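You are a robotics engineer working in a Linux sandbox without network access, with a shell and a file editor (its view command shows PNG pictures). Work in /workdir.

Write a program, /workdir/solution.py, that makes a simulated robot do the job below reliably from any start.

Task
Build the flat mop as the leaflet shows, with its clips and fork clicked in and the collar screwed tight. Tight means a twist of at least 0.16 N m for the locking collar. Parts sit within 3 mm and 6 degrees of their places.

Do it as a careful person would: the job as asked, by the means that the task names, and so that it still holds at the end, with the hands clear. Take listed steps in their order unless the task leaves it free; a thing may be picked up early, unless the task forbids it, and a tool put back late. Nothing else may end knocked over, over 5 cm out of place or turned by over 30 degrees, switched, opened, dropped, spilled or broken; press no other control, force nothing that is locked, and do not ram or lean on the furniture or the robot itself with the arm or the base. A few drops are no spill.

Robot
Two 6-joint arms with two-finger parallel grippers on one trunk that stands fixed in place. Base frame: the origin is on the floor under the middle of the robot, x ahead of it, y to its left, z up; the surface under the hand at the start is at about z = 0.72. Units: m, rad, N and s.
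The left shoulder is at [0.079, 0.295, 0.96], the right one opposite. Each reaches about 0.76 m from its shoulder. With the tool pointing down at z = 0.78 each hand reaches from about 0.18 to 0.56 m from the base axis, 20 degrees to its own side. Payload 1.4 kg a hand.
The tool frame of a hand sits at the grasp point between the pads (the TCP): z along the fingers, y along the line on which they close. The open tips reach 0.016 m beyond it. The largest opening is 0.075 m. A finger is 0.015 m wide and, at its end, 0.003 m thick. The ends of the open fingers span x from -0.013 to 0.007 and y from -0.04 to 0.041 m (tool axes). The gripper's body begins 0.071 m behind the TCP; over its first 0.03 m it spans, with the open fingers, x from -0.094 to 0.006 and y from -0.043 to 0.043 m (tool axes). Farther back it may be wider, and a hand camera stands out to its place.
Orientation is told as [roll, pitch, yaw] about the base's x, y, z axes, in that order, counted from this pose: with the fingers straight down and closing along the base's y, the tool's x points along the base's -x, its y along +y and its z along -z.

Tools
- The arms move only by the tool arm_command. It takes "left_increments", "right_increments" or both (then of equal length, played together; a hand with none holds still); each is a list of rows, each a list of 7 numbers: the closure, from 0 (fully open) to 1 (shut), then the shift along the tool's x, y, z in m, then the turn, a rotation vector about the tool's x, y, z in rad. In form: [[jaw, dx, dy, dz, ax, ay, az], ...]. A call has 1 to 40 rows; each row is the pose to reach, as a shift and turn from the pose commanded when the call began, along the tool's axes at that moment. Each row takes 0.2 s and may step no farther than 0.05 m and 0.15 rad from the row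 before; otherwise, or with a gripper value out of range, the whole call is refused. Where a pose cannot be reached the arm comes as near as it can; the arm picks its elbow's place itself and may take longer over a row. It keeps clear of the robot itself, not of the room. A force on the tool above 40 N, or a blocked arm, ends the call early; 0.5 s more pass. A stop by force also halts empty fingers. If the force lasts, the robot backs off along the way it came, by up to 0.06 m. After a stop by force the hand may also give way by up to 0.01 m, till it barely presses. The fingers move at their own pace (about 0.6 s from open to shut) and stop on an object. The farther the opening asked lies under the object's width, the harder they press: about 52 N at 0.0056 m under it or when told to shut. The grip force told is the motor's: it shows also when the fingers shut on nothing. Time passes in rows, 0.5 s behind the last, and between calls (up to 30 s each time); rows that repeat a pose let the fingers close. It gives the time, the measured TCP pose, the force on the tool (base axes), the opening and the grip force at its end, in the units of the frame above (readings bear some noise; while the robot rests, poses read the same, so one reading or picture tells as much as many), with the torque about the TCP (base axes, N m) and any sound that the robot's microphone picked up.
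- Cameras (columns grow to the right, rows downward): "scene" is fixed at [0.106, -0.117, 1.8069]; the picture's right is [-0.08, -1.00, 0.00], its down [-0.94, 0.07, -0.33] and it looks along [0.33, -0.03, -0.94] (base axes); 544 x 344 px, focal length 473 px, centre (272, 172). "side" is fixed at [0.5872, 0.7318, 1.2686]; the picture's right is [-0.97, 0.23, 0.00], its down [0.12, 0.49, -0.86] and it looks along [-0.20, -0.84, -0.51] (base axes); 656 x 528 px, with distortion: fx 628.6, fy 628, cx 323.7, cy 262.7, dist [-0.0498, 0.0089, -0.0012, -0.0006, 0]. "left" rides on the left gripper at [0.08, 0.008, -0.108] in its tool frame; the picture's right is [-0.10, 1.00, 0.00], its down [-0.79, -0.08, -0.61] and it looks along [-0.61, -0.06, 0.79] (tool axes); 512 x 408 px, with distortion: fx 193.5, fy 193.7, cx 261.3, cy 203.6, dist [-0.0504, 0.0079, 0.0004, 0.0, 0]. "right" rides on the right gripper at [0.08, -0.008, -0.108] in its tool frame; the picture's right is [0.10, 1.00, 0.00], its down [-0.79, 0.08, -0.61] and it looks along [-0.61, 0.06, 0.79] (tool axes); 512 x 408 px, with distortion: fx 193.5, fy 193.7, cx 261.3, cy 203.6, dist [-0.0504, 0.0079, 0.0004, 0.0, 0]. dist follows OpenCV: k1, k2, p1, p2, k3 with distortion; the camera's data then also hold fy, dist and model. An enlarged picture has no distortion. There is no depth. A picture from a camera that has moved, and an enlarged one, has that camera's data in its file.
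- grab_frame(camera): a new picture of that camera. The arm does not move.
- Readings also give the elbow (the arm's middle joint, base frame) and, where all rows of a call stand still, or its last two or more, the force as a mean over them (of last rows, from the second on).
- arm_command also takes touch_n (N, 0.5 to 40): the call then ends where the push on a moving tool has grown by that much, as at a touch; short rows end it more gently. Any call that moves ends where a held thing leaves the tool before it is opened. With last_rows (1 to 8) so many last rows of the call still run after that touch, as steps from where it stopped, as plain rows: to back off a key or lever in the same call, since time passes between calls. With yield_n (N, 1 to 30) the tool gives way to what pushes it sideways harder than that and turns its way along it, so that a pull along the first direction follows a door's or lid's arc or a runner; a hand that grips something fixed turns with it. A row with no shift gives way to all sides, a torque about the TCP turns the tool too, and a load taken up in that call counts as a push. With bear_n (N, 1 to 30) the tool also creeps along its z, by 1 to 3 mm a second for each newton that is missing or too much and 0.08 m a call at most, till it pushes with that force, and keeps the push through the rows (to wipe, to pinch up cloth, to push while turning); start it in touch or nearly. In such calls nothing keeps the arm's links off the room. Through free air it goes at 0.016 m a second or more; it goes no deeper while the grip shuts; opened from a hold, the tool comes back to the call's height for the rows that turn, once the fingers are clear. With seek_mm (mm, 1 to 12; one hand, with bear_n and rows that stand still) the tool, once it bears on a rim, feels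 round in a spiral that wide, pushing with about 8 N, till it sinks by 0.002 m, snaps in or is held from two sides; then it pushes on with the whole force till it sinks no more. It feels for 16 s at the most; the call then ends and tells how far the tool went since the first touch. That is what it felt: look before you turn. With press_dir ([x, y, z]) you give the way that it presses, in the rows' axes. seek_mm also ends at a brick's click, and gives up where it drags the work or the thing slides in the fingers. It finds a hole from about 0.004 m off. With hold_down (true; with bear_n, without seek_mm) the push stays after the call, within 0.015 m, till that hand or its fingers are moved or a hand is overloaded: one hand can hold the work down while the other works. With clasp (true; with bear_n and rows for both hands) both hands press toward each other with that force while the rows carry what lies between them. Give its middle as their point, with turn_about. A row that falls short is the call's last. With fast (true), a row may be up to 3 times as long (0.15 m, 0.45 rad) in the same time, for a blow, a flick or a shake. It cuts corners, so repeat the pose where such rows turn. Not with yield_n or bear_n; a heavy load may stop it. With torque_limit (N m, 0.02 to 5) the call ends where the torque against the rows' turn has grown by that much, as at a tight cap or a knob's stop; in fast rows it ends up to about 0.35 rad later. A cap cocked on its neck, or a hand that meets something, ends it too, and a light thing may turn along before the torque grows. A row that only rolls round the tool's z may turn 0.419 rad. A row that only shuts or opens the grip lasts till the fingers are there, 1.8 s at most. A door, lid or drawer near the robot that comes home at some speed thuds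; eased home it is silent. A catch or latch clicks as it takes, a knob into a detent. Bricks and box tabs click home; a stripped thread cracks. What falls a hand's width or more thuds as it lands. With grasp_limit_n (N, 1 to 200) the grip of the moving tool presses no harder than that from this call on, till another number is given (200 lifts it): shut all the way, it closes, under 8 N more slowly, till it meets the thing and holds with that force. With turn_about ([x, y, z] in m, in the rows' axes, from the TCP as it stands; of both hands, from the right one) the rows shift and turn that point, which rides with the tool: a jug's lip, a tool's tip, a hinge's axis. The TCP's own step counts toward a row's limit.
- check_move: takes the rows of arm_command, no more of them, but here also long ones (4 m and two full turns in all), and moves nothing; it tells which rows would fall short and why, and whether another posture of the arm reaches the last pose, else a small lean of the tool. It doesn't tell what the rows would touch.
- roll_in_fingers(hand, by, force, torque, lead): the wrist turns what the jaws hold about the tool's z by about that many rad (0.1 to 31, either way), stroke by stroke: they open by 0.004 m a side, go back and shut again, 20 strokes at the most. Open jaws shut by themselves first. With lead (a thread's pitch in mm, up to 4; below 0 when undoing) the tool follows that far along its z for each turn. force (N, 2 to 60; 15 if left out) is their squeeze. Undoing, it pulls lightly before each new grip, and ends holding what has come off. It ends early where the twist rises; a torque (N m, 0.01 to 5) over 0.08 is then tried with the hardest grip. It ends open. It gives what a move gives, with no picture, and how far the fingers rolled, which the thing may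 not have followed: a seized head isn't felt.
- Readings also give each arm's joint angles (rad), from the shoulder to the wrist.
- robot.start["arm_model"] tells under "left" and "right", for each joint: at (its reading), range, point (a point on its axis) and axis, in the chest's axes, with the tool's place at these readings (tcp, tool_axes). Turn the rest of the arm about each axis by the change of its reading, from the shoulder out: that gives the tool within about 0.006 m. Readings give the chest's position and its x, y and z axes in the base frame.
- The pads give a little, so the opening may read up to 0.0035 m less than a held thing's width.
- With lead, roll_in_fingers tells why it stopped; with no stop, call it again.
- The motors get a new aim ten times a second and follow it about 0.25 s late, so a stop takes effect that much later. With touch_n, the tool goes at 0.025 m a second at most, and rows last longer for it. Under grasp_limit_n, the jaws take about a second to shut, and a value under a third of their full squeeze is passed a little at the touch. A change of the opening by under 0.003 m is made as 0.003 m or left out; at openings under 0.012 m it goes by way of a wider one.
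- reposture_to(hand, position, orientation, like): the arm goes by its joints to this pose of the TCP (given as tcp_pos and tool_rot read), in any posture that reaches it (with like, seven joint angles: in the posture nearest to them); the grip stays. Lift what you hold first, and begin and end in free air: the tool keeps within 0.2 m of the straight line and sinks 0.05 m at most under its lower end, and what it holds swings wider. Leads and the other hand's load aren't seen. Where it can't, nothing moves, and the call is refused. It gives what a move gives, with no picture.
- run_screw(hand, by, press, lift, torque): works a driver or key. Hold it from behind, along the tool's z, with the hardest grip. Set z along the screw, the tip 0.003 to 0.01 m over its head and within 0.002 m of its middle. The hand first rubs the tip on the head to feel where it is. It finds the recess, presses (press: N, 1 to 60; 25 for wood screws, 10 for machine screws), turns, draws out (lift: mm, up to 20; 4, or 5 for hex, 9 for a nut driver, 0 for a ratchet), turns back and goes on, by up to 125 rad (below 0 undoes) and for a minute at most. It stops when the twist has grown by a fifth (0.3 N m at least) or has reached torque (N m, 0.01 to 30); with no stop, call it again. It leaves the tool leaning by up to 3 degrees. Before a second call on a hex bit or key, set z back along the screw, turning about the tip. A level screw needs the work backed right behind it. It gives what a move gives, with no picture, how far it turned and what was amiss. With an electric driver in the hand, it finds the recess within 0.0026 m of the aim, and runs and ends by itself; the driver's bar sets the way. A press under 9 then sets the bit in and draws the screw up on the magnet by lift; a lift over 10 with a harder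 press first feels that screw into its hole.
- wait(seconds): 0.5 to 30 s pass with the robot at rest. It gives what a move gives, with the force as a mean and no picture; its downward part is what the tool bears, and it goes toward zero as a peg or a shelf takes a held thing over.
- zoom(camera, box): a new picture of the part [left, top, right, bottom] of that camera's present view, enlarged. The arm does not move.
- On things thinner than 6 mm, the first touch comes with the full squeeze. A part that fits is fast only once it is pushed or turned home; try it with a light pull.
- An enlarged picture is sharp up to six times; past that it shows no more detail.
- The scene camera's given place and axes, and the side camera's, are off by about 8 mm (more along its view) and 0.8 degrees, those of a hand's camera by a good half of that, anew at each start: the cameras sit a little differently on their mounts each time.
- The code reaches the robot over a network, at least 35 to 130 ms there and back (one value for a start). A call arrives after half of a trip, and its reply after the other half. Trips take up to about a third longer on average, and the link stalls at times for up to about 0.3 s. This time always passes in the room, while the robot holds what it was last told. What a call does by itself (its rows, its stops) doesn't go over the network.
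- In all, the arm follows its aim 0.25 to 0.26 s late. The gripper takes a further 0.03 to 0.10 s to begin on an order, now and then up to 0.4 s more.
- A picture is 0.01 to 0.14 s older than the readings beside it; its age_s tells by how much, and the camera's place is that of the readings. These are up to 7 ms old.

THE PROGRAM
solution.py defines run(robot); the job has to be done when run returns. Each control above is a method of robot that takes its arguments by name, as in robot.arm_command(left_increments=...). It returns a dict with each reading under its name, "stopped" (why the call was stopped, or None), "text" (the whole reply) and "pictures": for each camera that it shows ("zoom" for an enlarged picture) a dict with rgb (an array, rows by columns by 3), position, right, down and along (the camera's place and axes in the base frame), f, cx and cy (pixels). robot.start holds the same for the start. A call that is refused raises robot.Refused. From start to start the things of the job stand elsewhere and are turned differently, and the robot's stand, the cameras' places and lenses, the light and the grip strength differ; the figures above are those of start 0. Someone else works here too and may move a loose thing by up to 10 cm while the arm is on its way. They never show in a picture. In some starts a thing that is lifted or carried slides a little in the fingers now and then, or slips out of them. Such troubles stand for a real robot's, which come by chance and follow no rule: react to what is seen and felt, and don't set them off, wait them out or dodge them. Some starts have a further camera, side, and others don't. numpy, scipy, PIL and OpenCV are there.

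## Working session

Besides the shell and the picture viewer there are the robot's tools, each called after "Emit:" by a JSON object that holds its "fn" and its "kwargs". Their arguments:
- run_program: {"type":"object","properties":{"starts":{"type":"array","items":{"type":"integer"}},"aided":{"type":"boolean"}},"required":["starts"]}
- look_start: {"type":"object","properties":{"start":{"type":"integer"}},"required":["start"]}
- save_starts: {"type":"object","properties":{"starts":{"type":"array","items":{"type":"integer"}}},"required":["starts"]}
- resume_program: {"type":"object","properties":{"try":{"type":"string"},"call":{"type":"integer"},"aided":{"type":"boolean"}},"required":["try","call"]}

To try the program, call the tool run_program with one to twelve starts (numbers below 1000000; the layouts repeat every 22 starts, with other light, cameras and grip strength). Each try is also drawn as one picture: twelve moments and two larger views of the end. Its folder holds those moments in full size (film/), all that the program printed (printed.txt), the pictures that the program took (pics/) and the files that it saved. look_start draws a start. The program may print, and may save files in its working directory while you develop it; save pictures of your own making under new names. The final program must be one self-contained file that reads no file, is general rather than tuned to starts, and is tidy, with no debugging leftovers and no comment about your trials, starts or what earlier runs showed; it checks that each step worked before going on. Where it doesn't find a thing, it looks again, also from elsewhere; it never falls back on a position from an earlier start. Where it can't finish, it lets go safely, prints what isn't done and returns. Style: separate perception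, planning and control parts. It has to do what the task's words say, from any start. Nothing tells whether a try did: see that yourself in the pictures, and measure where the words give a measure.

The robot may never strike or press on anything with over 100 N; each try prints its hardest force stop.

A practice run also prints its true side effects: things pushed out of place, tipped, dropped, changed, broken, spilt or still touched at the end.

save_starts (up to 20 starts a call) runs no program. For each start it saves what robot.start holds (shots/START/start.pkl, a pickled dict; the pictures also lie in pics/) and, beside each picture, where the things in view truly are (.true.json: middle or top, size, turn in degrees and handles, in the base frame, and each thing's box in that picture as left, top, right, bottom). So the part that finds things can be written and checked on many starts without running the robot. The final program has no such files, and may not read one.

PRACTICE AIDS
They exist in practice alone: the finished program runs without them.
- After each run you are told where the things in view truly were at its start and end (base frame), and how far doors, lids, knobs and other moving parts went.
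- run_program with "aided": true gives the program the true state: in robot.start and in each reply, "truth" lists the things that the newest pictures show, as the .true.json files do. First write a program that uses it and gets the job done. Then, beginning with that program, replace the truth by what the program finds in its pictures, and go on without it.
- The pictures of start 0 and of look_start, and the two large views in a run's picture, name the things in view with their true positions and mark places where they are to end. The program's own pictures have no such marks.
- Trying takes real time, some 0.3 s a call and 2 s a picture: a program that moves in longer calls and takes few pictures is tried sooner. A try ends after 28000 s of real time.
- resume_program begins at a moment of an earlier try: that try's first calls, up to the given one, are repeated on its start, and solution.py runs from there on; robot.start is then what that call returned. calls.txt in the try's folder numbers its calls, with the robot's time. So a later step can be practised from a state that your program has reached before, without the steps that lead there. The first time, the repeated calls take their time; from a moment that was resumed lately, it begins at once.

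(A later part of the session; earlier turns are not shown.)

Emit:
{"fn": "resume_program", "kwargs": {"try": "020_start0", "call": 535, "aided": true}}

```text
start 0: the program ran to its end; ended at 1429 s after 313 calls; force stops 0; side effects: none; picture: runs/024_start0/film.png
truly, at the start (base frame, m): mop plate middle [0.462, -0.093, 0.729], turned -89.0 degrees; handle socket middle [0.645, -0.103, 0.759], turned 95.0 degrees; pivot pin middle [0.448, 0.175, 0.728], turned 70.0 degrees; handle tube middle [0.508, -0.328, 0.834], turned -101.0 degrees; cloth clip middle [0.404, 0.083, 0.73], turned 164.0 degrees; cloth clip middle [0.634, -0.046, 0.73], turned 58.0 degrees; cloth clip middle [0.571, 0.071, 0.73], turned -161.0 degrees; cloth clip middle [0.392, 0.264, 0.73], turned -153.0 degrees; swivel fork middle [0.547, 0.167, 0.736], turned -36.0 degrees; locking collar middle [0.511, -0.432, 0.733], turned 143.0 degrees; brown card box lid flap middle [0.533, 0.325, 0.721], turned to 0.0 degrees (shut 90.0, open 0.0); brown card box right lid wing middle [0.432, 0.421, 0.721], turned to 0.0 degrees (shut 90.0, open 0.0); handle stand middle [0.508, -0.328, 0.745], turned -101.0 degrees; brown card box lid middle [0.533, 0.424, 0.721], turned to 0.0 degrees (shut 90.0, open 0.0); brown card box right back ear middle [0.422, 0.528, 0.721], turned to 0.0 degrees (shut 90.0, open 0.0); brown card box left lid wing middle [0.634, 0.421, 0.721], turned to 0.0 degrees (shut 90.0, open 0.0)
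truly, at the end (base frame, m): mop plate middle [0.456, -0.105, 0.729], turned -89.0 degrees; handle socket middle [0.456, -0.105, 0.783], turned 88.0 degrees; pivot pin middle [0.456, -0.094, 0.762], turned 91.0 degrees; handle tube middle [0.456, -0.105, 0.888], turned -69.0 degrees; cloth clip middle [0.434, -0.2, 0.739], turned -105.0 degrees; cloth clip middle [0.48, -0.2, 0.739], turned 26.0 degrees; cloth clip middle [0.478, -0.01, 0.739], turned -154.0 degrees; cloth clip middle [0.432, -0.01, 0.739], turned 68.0 degrees; swivel fork middle [0.456, -0.105, 0.751], turned 91.0 degrees; locking collar middle [0.456, -0.105, 0.817], turned 177.0 degrees; brown card box right lid wing middle [0.432, 0.421, 0.721], turned to 0.0 degrees (shut 90.0, open 0.0); handle stand middle [0.507, -0.328, 0.745], turned -101.0 degrees; brown card box lid flap middle [0.533, 0.325, 0.721], turned to 0.0 degrees (shut 90.0, open 0.0)
truly, parts that move: brown card box lid flap turns from 90 (shut) to 0 (open) degrees: 0 at the start, 0 to 0 on the way, 0 at the end; brown card box right lid wing turns from 90 (shut) to 0 (open) degrees: 0 at the start, 0 to 0 on the way, 0 at the end; brown card box lid turns from 90 (shut) to 0 (open) degrees: 0 at the start, 0 to 0 on the way, 0 at the end; brown card box right back ear turns from 90 (shut) to 0 (open) degrees: 0 at the start, 0 to 0 on the way, 0 at the end; brown card box left lid wing turns from 90 (shut) to 0 (open) degrees: 0 at the start, 0 to 0 on the way, 0 at the end
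```

```bash
cd /workdir; L=runs/024_start0/log.txt; grep -v "  t " $L | cut -c1-170 | head -30; grep "  t " $L | sed -n '1,30p' | cut -c1-130; echo ...; tail -42 $L | cut -c1-150
```

```text
[535 1s] CHECKPOINT screw
[536 3s]   cmd right 1 {} F [ 1.   1.  -1.5] T [ 0.06 -0.02 -0.01] w 67.2 | 
[539 3s]   plate 0.88 0.82 n159 err [ 1.4  0.9 -0.1] true [0.458, -0.106, 0.729] yaw -88.0 tilt 0 yaw 91.6
[541 3s]    settle [-4.68 -0.36 -6.34]
[542 3s]    settle [0.74 0.67 0.75]
[564 4s]   plate 0.81 0.87 n158 err [1.2 1.  0.6] true [0.458, -0.106, 0.729] yaw -88.0 tilt 0 yaw 91.5
[567 4s]   plate 0.89 0.84 n155 err [ 2.1 -1.1  0.2] true [0.458, -0.106, 0.729] yaw -88.0 tilt 0 yaw 91.6
[568 4s]    settle [ 0.9  -0.47 -0.27]
[569 4s]   cmd right 1 {} F [ 1.5 -0.4  0.2] T [ 0.    0.04 -0.04] w 37.6 | 
[595 4s]   cmd right 1 {} F [0.3 0.3 1. ] T [-0.02 -0.04 -0.05] w 58.6 | 
[598 4s]   plate 0.89 0.85 n158 err [2.1 2.4 0.1] true [0.458, -0.106, 0.729] yaw -88.0 tilt 0 yaw 91.5
[599 5s]    settle [-0.83 -0.5  -0.28]
[600 5s]   cmd right 1 {} F [ 1.5 -0.7 -0.1] T [-0.04 -0.01  0.02] w 37.1 | 
[626 5s]   cmd right 1 {} F [ 0.1 -0.8  0.5] T [-0.04 -0.04  0.  ] w 59.1 | 
[629 5s]   plate 0.88 0.84 n152 err [ 2.3 -0.5 -0. ] true [0.458, -0.106, 0.729] yaw -89.0 tilt 0 yaw 91.5
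[630 5s]    settle [-0.07  0.33 -0.19]
[631 5s]   cmd right 1 {} F [ 5.8 -1.7 -0.5] T [-0.01 -0.01  0.04] w 37.0 | 
[657 5s]   cmd right 1 {} F [0.5 0.3 0.2] T [-0.05 -0.07  0.01] w 59.0 | 
[660 6s]   plate 0.89 0.85 n151 err [ 2.2 -0.4  0.1] true [0.458, -0.106, 0.729] yaw -89.0 tilt 0 yaw 91.3
[661 6s]    settle [ 0.32  0.49 -1.07]
[662 6s]    settle [ 1.15 -0.    1.04]
[663 6s]    settle [0.73 0.7  0.6 ]
[664 6s]   cmd right 1 {} F [-0.9 -0.9 -0.1] T [ 0.05 -0.02  0.  ] w 37.5 | 
[690 6s]   cmd right 1 {} F [ 0.9 -0.3 -1.4] T [ 0.   -0.11 -0.01] w 59.4 | 
[693 6s]   plate 0.86 0.83 n150 err [ 2.1  1.9 -0. ] true [0.458, -0.106, 0.729] yaw -89.0 tilt 0 yaw 91.5
[694 6s]    settle [-0.19  0.78  0.2 ]
[695 6s]    settle [-0.1  -0.11  0.77]
[696 6s]   cmd right 1 {} F [ 0.4 -0.4 -0.9] T [-0.06  0.   -0.01] w 37.9 | 
[722 6s]   cmd right 1 {} F [0.4 0.4 0.8] T [-0.01 -0.03  0.  ] w 58.9 | 
[725 7s]   plate 0.88 0.82 n154 err [ 2.  -0.3  0.1] true [0.458, -0.106, 0.729] yaw -89.0 tilt 0 yaw 91.4
[571 4s]   t 0.3 -0.019 tw 0.000 F [-2.   1.1 -3.7] off [-0.46 -0.2  -1.45] co 173.0 so 91.0 fo 92.0 pl -88.0 0.826
[572 4s]   t 0.7 0.040 tw 0.000 F [-0.9  0.9 -3.9] off [-0.59  0.06 -1.58] co 171.0 so 90.0 fo 92.0 pl -88.0 0.826
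[573 4s]   t 1.0 0.066 tw 0.000 F [-1.5  0.8 -3.6] off [-0.89  0.12 -1.63] co 169.0 so 89.0 fo 92.0 pl -88.0 0.826
[574 4s]   t 2.0 0.059 tw 0.000 F [-1.7  0.9 -3.1] off [-0.96 -0.17 -1.72] co 162.0 so 89.0 fo 92.0 pl -88.0 0.826
[575 4s]   t 3.0 0.094 tw 0.000 F [-2.1  1.1 -3.8] off [-1.16  0.31 -1.73] co 157.0 so 89.0 fo 92.0 pl -88.0 0.825
[576 4s]   t 4.0 0.079 tw 0.000 F [-1.3 -0.6 -2.8] off [-1.15 -0.05 -1.66] co 151.0 so 89.0 fo 92.0 pl -88.0 0.825
[577 4s]   t 5.0 0.062 tw 0.000 F [-0.3 -0.1 -3.5] off [-0.84  0.42 -1.74] co 145.0 so 89.0 fo 92.0 pl -88.0 0.825
[578 4s]   t 6.0 0.080 tw 0.000 F [-0.5 -0.6 -2.3] off [-1.5   0.14 -1.82] co 139.0 so 89.0 fo 92.0 pl -88.0 0.825
[579 4s]   t 7.0 0.055 tw 0.000 F [ 0.3  1.  -4.8] off [-0.94  0.39 -1.94] co 133.0 so 89.0 fo 92.0 pl -88.0 0.825
[580 4s]   t 8.0 0.092 tw 0.000 F [-1.2  0.5 -2. ] off [-1.46  0.16 -1.95] co 127.0 so 89.0 fo 92.0 pl -88.0 0.825
[581 4s]   t 9.0 0.088 tw 0.000 F [-1.9 -0.3 -2.4] off [-1.62  0.48 -2.08] co 121.0 so 89.0 fo 92.0 pl -88.0 0.825
[582 4s]   t 10.0 0.057 tw 0.000 F [-0.4 -0.5 -4.3] off [-1.22  0.53 -1.93] co 115.0 so 89.0 fo 92.0 pl -88.0 0.825
[583 4s]   t 11.0 0.050 tw 0.000 F [ 1.   1.3 -2.9] off [-1.66  0.51 -2.23] co 109.0 so 89.0 fo 92.0 pl -88.0 0.825
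[584 4s]   t 12.0 0.126 tw 0.000 F [ 1.4  1.8 -3.3] off [-1.8  0.6 -2.4] co 103.0 so 89.0 fo 92.0 pl -88.0 0.825
[585 4s]   t 13.0 0.067 tw 0.000 F [ 1.2  0.8 -5.4] off [-1.07  0.96 -2.43] co 96.0 so 89.0 fo 92.0 pl -88.0 0.825
[586 4s]   t 14.0 0.097 tw 0.000 F [ 0.1  0.6 -4.4] off [-1.66  1.19 -2.18] co 91.0 so 89.0 fo 92.0 pl -88.0 0.825
[587 4s]   t 15.0 0.034 tw 0.000 F [ 1.   0.3 -5.2] off [-0.94  0.8  -2.38] co 85.0 so 89.0 fo 92.0 pl -88.0 0.825
[588 4s]   t 16.0 0.098 tw 0.000 F [ 1.1  1.5 -4.8] off [-1.    1.1  -2.58] co 79.0 so 89.0 fo 92.0 pl -88.0 0.825
[589 4s]   t 17.0 0.071 tw 0.000 F [ 1.4  1.6 -5. ] off [-0.97  1.09 -2.62] co 73.0 so 89.0 fo 92.0 pl -88.0 0.825
[590 4s]   t 18.0 0.101 tw 0.000 F [ 0.2  0.9 -3.9] off [-1.36  1.53 -2.55] co 67.0 so 89.0 fo 92.0 pl -88.0 0.825
[591 4s]   t 19.0 0.117 tw 0.000 F [-0.2  0.8 -3.8] off [-0.79  0.85 -2.63] co 61.0 so 89.0 fo 92.0 pl -88.0 0.825
[592 4s]   t 20.0 0.047 tw 0.000 F [ 0.7  1.3 -3.8] off [-0.79  1.27 -2.62] co 54.0 so 89.0 fo 92.0 pl -88.0 0.825
[593 4s]   t 21.0 0.090 tw 0.000 F [ 0.4  2.  -3.2] off [-0.58  1.11 -2.77] co 48.0 so 89.0 fo 92.0 pl -88.0 0.825
[602 5s]   t 0.3 0.063 tw 0.042 F [-1.2  0.9 -4.9] off [-0.24 -0.55 -0.98] co 47.0 so 89.0 fo 92.0 pl -88.0 0.825
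[603 5s]   t 0.7 0.069 tw 0.040 F [-1.7  0.9 -4.2] off [-0.68 -0.58 -0.88] co 45.0 so 89.0 fo 92.0 pl -88.0 0.825
[604 5s]   t 1.0 0.045 tw 0.009 F [-0.4  0.7 -4.3] off [-0.69 -0.73 -1.01] co 43.0 so 89.0 fo 92.0 pl -88.0 0.824
[605 5s]   t 2.0 0.076 tw 0.020 F [-0.5  0.4 -4.2] off [-0.45 -0.82 -1.15] co 37.0 so 89.0 fo 92.0 pl -88.0 0.824
[606 5s]   t 3.0 0.086 tw 0.013 F [-1.   1.7 -4.7] off [-0.22 -0.84 -1.26] co 31.0 so 89.0 fo 92.0 pl -88.0 0.824
[607 5s]   t 4.0 0.090 tw 0.015 F [-0.5  1.1 -3.5] off [-0.27 -0.92 -1.21] co 25.0 so 89.0 fo 92.0 pl -88.0 0.824
[608 5s]   t 5.0 0.084 tw 0.010 F [-0.1  0.7 -4.2] off [-0.04 -0.75 -1.38] co 19.0 so 89.0 fo 92.0 pl -88.0 0.824
...
[800 8s]   t 7.0 0.020 tw -0.058 F [-1.3 -0.1 -6. ] off [-0.09 -0.43 -1.24] co -24.0 so 89.0 fo 92.0 pl -89.0 0.818
[801 8s]   t 8.0 0.054 tw -0.025 F [ 0.2  0.7 -4.3] off [-0.87 -0.03 -1.19] co -30.0 so 88.0 fo 92.0 pl -89.0 0.818
[802 8s]   t 9.0 0.099 tw 0.021 F [-2.9  0.2 -2.3] off [-0.9  -0.04 -1.1 ] co -36.0 so 88.0 fo 92.0 pl -89.0 0.818
[803 8s]   t 10.0 0.070 tw -0.010 F [-2.1 -0.1 -2.2] off [-0.81  0.   -1.26] co -42.0 so 88.0 fo 92.0 pl -89.0 0.818
[804 8s]   t 11.0 0.037 tw -0.041 F [-1.7 -0.  -2.9] off [-0.79  0.03 -1.29] co -48.0 so 88.0 fo 92.0 pl -89.0 0.818
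[805 8s]   t 12.0 0.061 tw -0.020 F [-1.5  0.6 -3.4] off [-0.69 -0.05 -1.32] co -54.0 so 88.0 fo 92.0 pl -89.0 0.818
[806 8s]   t 13.0 0.105 tw 0.024 F [-1.2  2.2 -4.2] off [-0.38 -0.09 -1.49] co -61.0 so 88.0 fo 92.0 pl -89.0 0.818
[807 8s]   t 14.0 0.120 tw 0.033 F [ 1.3  1.1 -4.8] off [-0.57  0.23 -1.84] co -66.0 so 88.0 fo 92.0 pl -89.0 0.818
[808 8s]   t 15.0 0.113 tw 0.028 F [-0.2  1.2 -5. ] off [-0.47 -0.18 -1.82] co -72.0 so 88.0 fo 92.0 pl -89.0 0.818
[809 8s]   t 16.0 0.099 tw 0.012 F [ 0.1  1.8 -4.5] off [-0.54 -0.   -1.86] co -79.0 so 88.0 fo 92.0 pl -89.0 0.818
[810 8s]   t 17.0 0.119 tw 0.029 F [-0.   1.8 -4.3] off [-0.63 -0.29 -1.81] co -84.0 so 88.0 fo 92.0 pl -89.0 0.817
[811 8s]   t 18.0 0.104 tw 0.013 F [-0.   2.3 -2.3] off [-0.84 -0.45 -1.86] co -91.0 so 88.0 fo 92.0 pl -89.0 0.817
[812 8s]   t 19.0 0.126 tw 0.038 F [-0.3  1.7 -4.1] off [-0.57 -0.44 -1.92] co -96.0 so 88.0 fo 92.0 pl -89.0 0.817
[813 8s]   t 20.0 0.073 tw -0.016 F [ 0.3  2.3 -3.6] off [-0.69 -0.12 -2.02] co -102.0 so 88.0 fo 92.0 pl -89.0 0.817
[814 8s]   t 21.0 0.041 tw -0.048 F [-0.8  2.8 -3.9] off [-0.8  -0.59 -2.03] co -108.0 so 88.0 fo 92.0 pl -89.0 0.817
[816 8s]   cmd right 1 {} F [ 2.6  5.  -2. ] T [-0.07 -0.02 -0.05] w 58.9 | 
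[819 8s]   plate 0.87 0.83 n156 err [ 2.1 -0.8  0.1] true [0.457, -0.105, 0.729] yaw -89.0 tilt 0 yaw 91.0
[820 8s]    settle [-0.31  0.51  1.42]
[821 8s]    settle [-0.69 -0.91 -0.89]
[822 8s]    settle [ 0.8   0.09 -0.66]
[823 8s]   cmd right 1 {} F [ 1.4 -0.5  0.6] T [-0.01  0.02  0.01] w 37.0 | 
[825 8s]   t 0.3 0.006 tw -0.051 F [-1.7  0.9 -4.4] off [-0.45  0.56 -0.92] co -109.0 so 89.0 fo 92.0 pl -89.0 0.817
[826 8s]   t 0.7 0.096 tw 0.036 F [-1.5  1.2 -3.6] off [-0.68  0.42 -1.  ] co -111.0 so 88.0 fo 92.0 pl -89.0 0.817
[827 8s]   t 1.0 0.042 tw -0.021 F [-1.9  2.  -3.7] off [-0.88  0.37 -1.03] co -113.0 so 88.0 fo 92.0 pl -89.0 0.817
[828 8s]   t 2.0 0.063 tw -0.007 F [-1.4 -0.1 -3.4] off [-1.12  0.38 -1.18] co -119.0 so 88.0 fo 92.0 pl -89.0 0.817
[829 8s]   t 3.0 0.088 tw 0.016 F [-0.4  1.2 -4.1] off [-0.96  0.55 -1.21] co -125.0 so 88.0 fo 92.0 pl -89.0 0.817
[830 8s]   t 4.0 0.103 tw 0.025 F [-1.1  0.6 -3.7] off [-1.37  0.09 -1.24] co -131.0 so 88.0 fo 92.0 pl -89.0 0.817
[831 8s]   t 5.0 0.066 tw -0.013 F [-0.2  0.7 -4.2] off [-1.46  0.27 -1.46] co -137.0 so 88.0 fo 92.0 pl -89.0 0.817
[832 8s]   t 6.0 0.101 tw 0.023 F [-1.5 -0.2 -2.3] off [-1.68  0.06 -1.29] co -143.0 so 88.0 fo 92.0 pl -89.0 0.817
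[833 8s]   t 7.0 0.051 tw -0.026 F [-0.2 -0.  -3.8] off [-1.41  0.1  -1.51] co -149.0 so 88.0 fo 92.0 pl -89.0 0.817
[834 8s]   t 8.0 0.089 tw 0.011 F [-1.4 -1.1 -2. ] off [-1.46  0.38 -1.53] co -155.0 so 88.0 fo 92.0 pl -89.0 0.817
[835 8s]   t 9.0 0.086 tw 0.010 F [-1.5 -0.3 -2.4] off [-1.72  0.39 -1.37] co -161.0 so 88.0 fo 92.0 pl -89.0 0.817
[836 8s]   t 10.0 0.119 tw 0.041 F [-1.7  0.1 -3.6] off [-1.94  0.76 -1.5 ] co -166.0 so 88.0 fo 92.0 pl -89.0 0.817
[837 8s]   t 11.0 0.208 tw 0.130 F [-1.5  0.3 -2.8] off [-2.21  1.06 -1.41] co -172.0 so 88.0 fo 92.0 pl -89.0 0.817
[838 8s]   t 11.3 0.208 tw 0.129 F [-1.2  0.4 -3.5] off [-2.35  1.13 -1.48] co -174.0 so 88.0 fo 92.0 pl -89.0 0.817
[839 8s]   t 11.7 0.220 tw 0.140 F [-1.2  0.6 -3.2] off [-2.61  1.02 -1.64] co -176.0 so 88.0 fo 92.0 pl -89.0 0.817
[840 8s]   t 12.0 0.270 tw 0.189 F [-0.5  1.6 -5.6] off [-2.55  1.15 -1.62] co -178.0 so 88.0 fo 92.0 pl -89.0 0.817
[841 8s]   t 12.3 0.282 tw 0.201 F [ 0.1  1.  -4.4] off [-2.6   1.38 -1.72] co 180.0 so 88.0 fo 92.0 pl -89.0 0.817
[842 8s]   t 12.7 0.333 tw 0.251 F [ 0.3  1.1 -4.8] off [-2.47  1.52 -1.76] co 178.0 so 88.0 fo 92.0 pl -89.0 0.817
[843 8s]   t 13.0 0.326 tw 0.244 F [-0.6  2.1 -3.7] off [-2.35  1.37 -1.76] co 176.0 so 88.0 fo 91.0 pl -89.0 0.817
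[845 8s]   cmd right 1 {} F [0.3 0.1 0.4] T [-0.02 -0.03  0.01] w 59.0 | 
[848 8s] END
```

Emit:
{"fn": "run_program", "kwargs": {"starts": [1,2,3,4,5,6], "aided": true}}

```text
start 1: the program ran to its end; ended at 720 s after 457 calls; force stops 0; side effects: fm pin is still touched; picture: runs/025_start1/film.png
truly, at the start (base frame, m): mop plate middle [0.397, 0.024, 0.729], turned 4.0 degrees; handle socket middle [0.461, -0.096, 0.759], turned -173.0 degrees; pivot pin middle [0.461, -0.404, 0.728], turned -160.0 degrees; handle tube middle [0.426, -0.32, 0.834], turned -110.0 degrees; cloth clip middle [0.517, -0.094, 0.73], turned -105.0 degrees; cloth clip middle [0.4, 0.238, 0.73], turned 35.0 degrees; cloth clip middle [0.58, -0.03, 0.73], turned 121.0 degrees; cloth clip middle [0.587, -0.136, 0.73], turned 141.0 degrees; swivel fork middle [0.578, 0.166, 0.736], turned 140.0 degrees; locking collar middle [0.562, -0.285, 0.733], turned -62.0 degrees; handle stand middle [0.426, -0.32, 0.745], turned -110.0 degrees
truly, at the end (base frame, m): mop plate middle [0.397, 0.024, 0.729], turned 4.0 degrees; handle socket middle [0.398, 0.024, 0.783], turned -175.0 degrees; pivot pin middle [0.33, 0.021, 0.763], turned -176.0 degrees; handle tube middle [0.426, -0.32, 0.834], turned -110.0 degrees; cloth clip middle [0.301, 0.041, 0.739], turned 76.0 degrees; cloth clip middle [0.493, 0.007, 0.739], turned 169.0 degrees; cloth clip middle [0.49, 0.053, 0.739], turned 173.0 degrees; cloth clip middle [0.304, -0.005, 0.739], turned 94.0 degrees; swivel fork middle [0.397, 0.024, 0.751], turned 4.0 degrees; locking collar middle [0.562, -0.285, 0.733], turned -62.0 degrees; handle stand middle [0.426, -0.32, 0.745], turned -110.0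 degrees; brown card box lid flap middle [0.533, 0.325, 0.721], turned to 0.0 degrees (shut 90.0, open 0.0); brown card box right lid wing middle [0.432, 0.421, 0.721], turned to 0.0 degrees (shut 90.0, open 0.0); brown card box right back ear middle [0.422, 0.528, 0.721], turned to 0.0 degrees (shut 90.0, open 0.0)
truly, parts that move: brown card box right lid wing turns from 90 (shut) to 0 (open) degrees: 0 at the start, 0 to 0 on the way, 0 at the end; brown card box lid flap turns from 90 (shut) to 0 (open) degrees: 0 at the start, 0 to 0 on the way, 0 at the end; brown card box lid turns from 90 (shut) to 0 (open) degrees: 0 at the start, 0 to 0 on the way, 0 at the end; brown card box left lid wing turns from 90 (shut) to 0 (open) degrees: 0 at the start, 0 to 0 on the way, 0 at the end; brown card box right back ear turns from 90 (shut) to 0 (open) degrees: 0 at the start, 0 to 0 on the way, 0 at the end; brown card box back wall turns from 90 (shut) to 0 (open) degrees: -0 at the start, -0 to -0 on the way, -0 at the end
ended: Trouble('too much went wrong')

start 2: the program ran to its end; ended at 447 s after 277 calls; force stops 0; side effects: none; picture: runs/025_start2/film.png
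truly, at the start (base frame, m): mop plate middle [0.344, -0.077, 0.729], turned 164.0 degrees; handle socket middle [0.305, -0.205, 0.759], turned -100.0 degrees; pivot pin middle [0.41, 0.112, 0.728], turned -94.0 degrees; handle tube middle [0.563, -0.331, 0.834], turned -55.0 degrees; cloth clip middle [0.443, 0.187, 0.73], turned 107.0 degrees; cloth clip middle [0.54, -0.062, 0.73], turned -99.0 degrees; cloth clip middle [0.506, 0.059, 0.73], turned -36.0 degrees; cloth clip middle [0.643, 0.147, 0.73], turned -79.0 degrees; swivel fork middle [0.727, 0.165, 0.736], turned 65.0 degrees; locking collar middle [0.342, -0.33, 0.733], turned -22.0 degrees; brown card box lid flap middle [0.533, 0.325, 0.721], turned to 0.0 degrees (shut 90.0, open 0.0); brown card box right lid wing middle [0.432, 0.421, 0.721], turned to 0.0 degrees (shut 90.0, open 0.0); brown card box lid middle [0.533, 0.424, 0.721], turned to 0.0 degrees (shut 90.0, open 0.0); brown card box right back ear middle [0.422, 0.528, 0.721], turned to 0.0 degrees (shut 90.0, open 0.0); brown card box left lid wing middle [0.634, 0.421, 0.721], turned to 0.0 degrees (shut 90.0, open 0.0)
truly, at the end (base frame, m): mop plate middle [0.344, -0.077, 0.729], turned 164.0 degrees; handle socket middle [0.305, -0.205, 0.759], turned -100.0 degrees; pivot pin middle [0.41, 0.112, 0.728], turned -94.0 degrees; handle tube middle [0.563, -0.331, 0.834], turned -55.0 degrees; cloth clip middle [0.441, -0.081, 0.739], turned 130.0 degrees; cloth clip middle [0.429, -0.125, 0.739], turned 50.0 degrees; cloth clip middle [0.259, -0.029, 0.739], turned 40.0 degrees; cloth clip middle [0.246, -0.073, 0.739], turned -84.0 degrees; swivel fork middle [0.727, 0.165, 0.736], turned 65.0 degrees; locking collar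 middle [0.342, -0.33, 0.733], turned -22.0 degrees; brown card box right lid wing middle [0.432, 0.421, 0.721], turned to 0.0 degrees (shut 90.0, open 0.0); brown card box lid flap middle [0.533, 0.325, 0.721], turned to 0.0 degrees (shut 90.0, open 0.0); handle stand middle [0.563, -0.331, 0.745], turned -55.0 degrees
truly, parts that move: brown card box lid flap turns from 90 (shut) to 0 (open) degrees: 0 at the start, 0 to 0 on the way, 0 at the end; brown card box right lid wing turns from 90 (shut) to 0 (open) degrees: 0 at the start, 0 to 0 on the way, 0 at the end; brown card box lid turns from 90 (shut) to 0 (open) degrees: 0 at the start, 0 to 0 on the way, 0 at the end; brown card box right back ear turns from 90 (shut) to 0 (open) degrees: 0 at the start, 0 to 0 on the way, 0 at the end; brown card box left lid wing turns from 90 (shut) to 0 (open) degrees: 0 at the start, 0 to 0 on the way, 0 at the end; brown card box left back ear turns from 90 (shut) to 0 (open) degrees: 0 at the start, 0 to 0 on the way, 0 at the end; brown card box back wall turns from 90 (shut) to 0 (open) degrees: -0 at the start, -0 to -0 on the way, -0 at the end
ended: Trouble('too much went wrong')

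start 3: the program ran to its end; ended at 870 s after 536 calls; force stops 0; side effects: none; picture: runs/025_start3/film.png
truly, at the start (base frame, m): mop plate middle [0.403, -0.062, 0.729], turned 23.0 degrees; handle socket middle [0.653, -0.113, 0.759], turned -150.0 degrees; pivot pin middle [0.33, -0.218, 0.728], turned 58.0 degrees; handle tube middle [0.451, -0.297, 0.834], turned -61.0 degrees; cloth clip middle [0.364, 0.097, 0.73], turned 165.0 degrees; cloth clip middle [0.349, 0.241, 0.73], turned -179.0 degrees; cloth clip middle [0.501, 0.12, 0.73], turned 24.0 degrees; cloth clip middle [0.586, 0.044, 0.73], turned -141.0 degrees; swivel fork middle [0.517, 0.207, 0.736], turned -153.0 degrees; locking collar middle [0.637, -0.04, 0.733], turned -137.0 degrees; handle stand middle [0.451, -0.297, 0.745], turned -61.0 degrees; brown card box lid flap middle [0.533, 0.375, 0.721], turned to 0.0 degrees (shut 90.0, open 0.0); brown card box right lid wing middle [0.432, 0.471, 0.721], turned to 0.0 degrees (shut 90.0, open 0.0)
truly, at the end (base frame, m): mop plate middle [0.402, -0.062, 0.729], turned 23.0 degrees; handle socket middle [0.403, -0.062, 0.783], turned -157.0 degrees; pivot pin middle [0.392, -0.066, 0.762], turned -157.0 degrees; handle tube middle [0.403, -0.062, 0.888], turned -36.0 degrees; cloth clip middle [0.324, -0.12, 0.739], turned -114.0 degrees; cloth clip middle [0.306, -0.078, 0.739], turned -156.0 degrees; cloth clip middle [0.481, -0.004, 0.739], turned 157.0 degrees; cloth clip middle [0.499, -0.046, 0.739], turned 80.0 degrees; swivel fork middle [0.402, -0.062, 0.751], turned -157.0 degrees; locking collar middle [0.403, -0.062, 0.826], turned -91.0 degrees; handle stand middle [0.451, -0.297,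 0.745], turned -61.0 degrees; brown card box right lid wing middle [0.432, 0.471, 0.721], turned to 0.0 degrees (shut 90.0, open 0.0); brown card box lid flap middle [0.533, 0.375, 0.721], turned to 0.0 degrees (shut 90.0, open 0.0)
truly, parts that move: brown card box lid flap turns from 90 (shut) to 0 (open) degrees: 0 at the start, 0 to 0 on the way, 0 at the end; brown card box right lid wing turns from 90 (shut) to 0 (open) degrees: 0 at the start, 0 to 0 on the way, 0 at the end; brown card box lid turns from 90 (shut) to 0 (open) degrees: 0 at the start, 0 to 0 on the way, 0 at the end; brown card box right back ear turns from 90 (shut) to 0 (open) degrees: 0 at the start, 0 to 0 on the way, 0 at the end; brown card box left lid wing turns from 90 (shut) to 0 (open) degrees: 0 at the start, 0 to 0 on the way, 0 at the end; brown card box back wall turns from 90 (shut) to 0 (open) degrees: -0 at the start, -0 to -0 on the way, -0 at the end
ended: Trouble('too much went wrong')

start 4: the program ran to its end; ended at 584 s after 365 calls; force stops 1, the hardest at 40 N; side effects: none; picture: runs/025_start4/film.png
truly, at the start (base frame, m): mop plate middle [0.327, -0.039, 0.729], turned 84.0 degrees; handle socket middle [0.417, -0.226, 0.759], turned -175.0 degrees; pivot pin middle [0.534, -0.099, 0.728], turned -76.0 degrees; handle tube middle [0.57, -0.392, 0.834], turned -75.0 degrees; cloth clip middle [0.567, -0.214, 0.73], turned -41.0 degrees; cloth clip middle [0.364, 0.199, 0.73], turned 118.0 degrees; cloth clip middle [0.68, 0.001, 0.73], turned -25.0 degrees; cloth clip middle [0.599, -0.056, 0.73], turned 176.0 degrees; swivel fork middle [0.487, -0.194, 0.736], turned 62.0 degrees; locking collar middle [0.575, -0.298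, 0.733], turned -55.0 degrees; handle stand middle [0.57, -0.392, 0.745], turned -75.0 degrees; leaflet middle [0.735, -0.418, 0.853], turned -88.0 degrees; brown card box lid flap middle [0.533, 0.275, 0.721], turned to 0.0 degrees (shut 90.0, open 0.0); brown card box right lid wing middle [0.432, 0.371, 0.721], turned to 0.0 degrees (shut 90.0, open 0.0)
truly, at the end (base frame, m): mop plate middle [0.326, -0.039, 0.729], turned 84.0 degrees; handle socket middle [0.417, -0.226, 0.759], turned -175.0 degrees; pivot pin middle [0.534, -0.099, 0.728], turned -76.0 degrees; handle tube middle [0.57, -0.392, 0.834], turned -75.0 degrees; cloth clip middle [0.34, -0.136, 0.739], turned -102.0 degrees; cloth clip middle [0.359, 0.053, 0.739], turned -23.0 degrees; cloth clip middle [0.68, 0.001, 0.73], turned -25.0 degrees; cloth clip middle [0.313, 0.058, 0.739], turned 173.0 degrees; swivel fork middle [0.487, -0.194, 0.736], turned 62.0 degrees; locking collar middle [0.575, -0.298, 0.733], turned -55.0 degrees; brown card box right lid wing middle [0.432, 0.371, 0.721], turned to 0.0 degrees (shut 90.0, open 0.0); brown card box lid flap middle [0.533, 0.275, 0.721], turned to 0.0 degrees (shut 90.0, open 0.0); brown card box right back ear middle [0.422, 0.478, 0.721], turned to 0.0 degrees (shut 90.0, open 0.0); brown card box lid middle [0.533, 0.374, 0.721], turned to 0.0 degrees (shut 90.0, open 0.0)
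truly, parts that move: brown card box lid flap turns from 90 (shut) to 0 (open) degrees: 0 at the start, 0 to 0 on the way, 0 at the end; brown card box right lid wing turns from 90 (shut) to 0 (open) degrees: 0 at the start, 0 to 0 on the way, 0 at the end; brown card box right back ear turns from 90 (shut) to 0 (open) degrees: 0 at the start, 0 to 0 on the way, 0 at the end; brown card box lid turns from 90 (shut) to 0 (open) degrees: 0 at the start, 0 to 0 on the way, 0 at the end; brown card box left lid wing turns from 90 (shut) to 0 (open) degrees: 0 at the start, 0 to 0 on the way, 0 at the end; brown card box back wall turns from 90 (shut) to 0 (open) degrees: -0 at the start, -0 to -0 on the way, -0 at the end
ended: Trouble('too much went wrong')

start 5: the program ran to its end; ended at 1174 s after 696 calls; force stops 0; side effects: fm collar is still touched; picture: runs/025_start5/film.png
truly, at the start (base frame, m): mop plate middle [0.41, -0.107, 0.729], turned -168.0 degrees; handle socket middle [0.645, -0.304, 0.759], turned -56.0 degrees; pivot pin middle [0.613, -0.089, 0.728], turned -143.0 degrees; handle tube middle [0.481, -0.281, 0.834], turned -56.0 degrees; cloth clip middle [0.5, 0.135, 0.73], turned -147.0 degrees; cloth clip middle [0.541, 0.057, 0.73], turned 12.0 degrees; cloth clip middle [0.621, 0.057, 0.73], turned -107.0 degrees; cloth clip middle [0.575, 0.197, 0.73], turned -5.0 degrees; swivel fork middle [0.367, 0.061, 0.736], turned 71.0 degrees; locking collar middle [0.305, -0.239, 0.733], turned -25.0 degrees; brown card box right back ear middle [0.422, 0.578, 0.721], turned to 0.0 degrees (shut 90.0, open 0.0); brown card box right lid wing middle [0.432, 0.471, 0.721], turned to 0.0 degrees (shut 90.0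, open 0.0); brown card box right side middle [0.422, 0.687, 0.721], turned to 0.0 degrees (shut 90.0, open 0.0); brown card box lid middle [0.533, 0.474, 0.721], turned to 0.0 degrees (shut 90.0, open 0.0); brown card box back wall middle [0.533, 0.578, 0.721], turned to -0.0 degrees (shut 90.0, open 0.0); brown card box lid flap middle [0.533, 0.375, 0.721], turned to 0.0 degrees (shut 90.0, open 0.0)
truly, at the end (base frame, m): mop plate middle [0.408, -0.109, 0.729], turned -168.0 degrees; handle socket middle [0.409, -0.109, 0.783], turned 13.0 degrees; pivot pin middle [0.398, -0.111, 0.762], turned -167.0 degrees; handle tube middle [0.408, -0.109, 0.888], turned 132.0 degrees; cloth clip middle [0.32, -0.151, 0.739], turned -160.0 degrees; cloth clip middle [0.496, -0.066, 0.739], turned -1.0 degrees; cloth clip middle [0.311, -0.106, 0.739], turned 149.0 degrees; cloth clip middle [0.506, -0.111, 0.739], turned 55.0 degrees; swivel fork middle [0.408, -0.109, 0.751], turned 13.0 degrees; locking collar middle [0.431, -0.131, 1.018], turned -34.0 degrees; handle stand middle [0.481, -0.281, 0.745], turned -56.0 degrees; brown card box right lid wing middle [0.432, 0.471, 0.721], turned to 0.0 degrees (shut 90.0, open 0.0); brown card box lid flap middle [0.533, 0.375, 0.721], turned to 0.0 degrees (shut 90.0, open 0.0)
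truly, parts that move: brown card box right back ear turns from 90 (shut) to 0 (open) degrees: 0 at the start, 0 to 0 on the way, 0 at the end; brown card box right lid wing turns from 90 (shut) to 0 (open) degrees: 0 at the start, 0 to 0 on the way, 0 at the end; brown card box right side turns from 90 (shut) to 0 (open) degrees: 0 at the start, 0 to 0 on the way, 0 at the end; brown card box lid turns from 90 (shut) to 0 (open) degrees: 0 at the start, 0 to 0 on the way, 0 at the end; brown card box back wall turns from 90 (shut) to 0 (open) degrees: -0 at the start, -0 to -0 on the way, -0 at the end; brown card box lid flap turns from 90 (shut) to 0 (open) degrees: 0 at the start, 0 to 0 on the way, 0 at the end; brown card box left lid wing turns from 90 (shut) to 0 (open) degrees: 0 at the start, 0 to 0 on the way, 0 at the end; brown card box left back ear turns from 90 (shut) to 0 (open) degrees: 0 at the start, 0 to 0 on the way, 0 at the end
ended: Trouble('too much went wrong')

start 6: the program ran to its end; ended at 905 s after 630 calls; force stops 0; side effects: none; picture: runs/025_start6/film.png
truly, at the start (base frame, m): mop plate middle [0.381, -0.115, 0.729], turned 94.0 degrees; handle socket middle [0.628, -0.184, 0.759], turned 112.0 degrees; pivot pin middle [0.631, -0.264, 0.728], turned 134.0 degrees; handle tube middle [0.573, -0.366, 0.834], turned -100.0 degrees; cloth clip middle [0.566, 0.207, 0.73], turned 59.0 degrees; cloth clip middle [0.406, 0.22, 0.73], turned -93.0 degrees; cloth clip middle [0.542, 0.095, 0.73], turned 176.0 degrees; cloth clip middle [0.479, -0.163, 0.73], turned -109.0 degrees; swivel fork middle [0.373, 0.114, 0.736], turned 57.0 degrees; locking collar middle [0.404, -0.406, 0.733], turned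 50.0 degrees; handle stand middle [0.573, -0.366, 0.745], turned -100.0 degrees; brown card box lid flap middle [0.533, 0.275, 0.721], turned to 0.0 degrees (shut 90.0, open 0.0); brown card box right lid wing middle [0.432, 0.371, 0.721], turned to 0.0 degrees (shut 90.0, open 0.0); brown card box lid middle [0.533, 0.374, 0.721], turned to 0.0 degrees (shut 90.0, open 0.0)
truly, at the end (base frame, m): mop plate middle [0.38, -0.114, 0.729], turned 94.0 degrees; handle socket middle [0.307, -0.116, 0.743], turned 89.0 degrees; pivot pin middle [0.38, -0.104, 0.761], turned 94.0 degrees; handle tube middle [0.46, -0.107, 0.754], turned -88.0 degrees; cloth clip middle [0.364, -0.211, 0.739], turned -6.0 degrees; cloth clip middle [0.351, -0.021, 0.739], turned 131.0 degrees; cloth clip middle [0.397, -0.018, 0.739], turned 135.0 degrees; cloth clip middle [0.41, -0.208, 0.739], turned -56.0 degrees; swivel fork middle [0.38, -0.114, 0.751], turned -86.0 degrees; locking collar middle [0.404, -0.406, 0.733], turned 50.0 degrees; brown card box right lid wing middle [0.432, 0.371, 0.721], turned to 0.0 degrees (shut 90.0, open 0.0); brown card box lid flap middle [0.533, 0.275, 0.721], turned to 0.0 degrees (shut 90.0, open 0.0); brown card box right back ear middle [0.422, 0.478, 0.721], turned to 0.0 degrees (shut 90.0, open 0.0); brown card box lid middle [0.533, 0.374, 0.721], turned to 0.0 degrees (shut 90.0, open 0.0); handle stand middle [0.571, -0.366, 0.745], turned -100.0 degrees
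truly, parts that move: brown card box lid flap turns from 90 (shut) to 0 (open) degrees: 0 at the start, 0 to 0 on the way, 0 at the end; brown card box right lid wing turns from 90 (shut) to 0 (open) degrees: 0 at the start, 0 to 0 on the way, 0 at the end; brown card box lid turns from 90 (shut) to 0 (open) degrees: 0 at the start, 0 to 0 on the way, 0 at the end; brown card box right back ear turns from 90 (shut) to 0 (open) degrees: 0 at the start, 0 to 0 on the way, 0 at the end; brown card box left lid wing turns from 90 (shut) to 0 (open) degrees: 0 at the start, 0 to 0 on the way, 0 at the end; brown card box back wall turns from 90 (shut) to 0 (open) degrees: -0 at the start, -0 to -0 on the way, -0 at the end; brown card box left back ear turns from 90 (shut) to 0 (open) degrees: 0 at the start, 0 to 0 on the way, 0 at the end
ended: Trouble('too much went wrong')
```

```bash
cd /workdir; cat > tools/tr.sh <<'E'
#!/bin/bash
# troubles per run
for d in /workdir/runs/$1_*; do echo "== $(basename $d) $(grep -c 'CHECKPOINT step' $d/log.txt) steps; $(tail -1 $d/log.txt)"; grep "TROUBLE\|Error" $d/log.txt | sed 's/ [0-9]*s\] TROUBLE/]/' | cut -c1-130 | awk '{k=$0; sub(/^\[[0-9]*\] /,"",k); if (k!=p) printf "%s%s", (NR>1?"\n":""), $0; else printf " +"; p=k} END {print ""}' | head -${2:-8}; done
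E
cat > tools/lg.sh <<'E'
#!/bin/bash
# log lines of run $1 from call $2 to $3 (pattern to drop: $4)
awk -v a=$2 -v b=$3 '{n=$1; gsub(/\[/,"",n); if ($1 ~ /^\[/) c=n+0; if (c>=a && c<=b) print}' /workdir/runs/$1/log.txt | grep -v "${4:-settle\|cmd .*| $\|CHECKPOINT\|PRINT}" | sed 's/ [0-9]*s\]/]/; s/  */ /g; s/\[ /[/g; s/ \]/]/g' | cut -c1-${5:-175}
E
chmod +x tools/*.sh; tools/tr.sh 025
```

```text
== 025_start1 7 steps; [457 116s] END
[294] the pin has slid too far in the fingers + + + + + + +
== 025_start2 5 steps; [277 110s] END
[208] no hand can take the fork + + + + + + +
== 025_start3 9 steps; [536 95s] END
[459] the left arm finds no free way + + + + + + +
== 025_start4 4 steps; [365 143s] END
[120] the left arm stopped in row 11 (left hand): the force on the tool passed its limit at 40 N (the readings are from after the 
[143] the fingers met something on the way to the clip + +
[286] no hand can take the clip +
[319] the fingers met something on the way to the clip
[329] no hand can take the clip + + + +
== 025_start5 9 steps; [696 92s] END
[465] the plate is not where it was + + + + + + +
== 025_start6 9 steps; [630 115s] END
[351] the pin has slid too far in the fingers + + + + +
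[551] no hand can take the collar + + + + + + +
```

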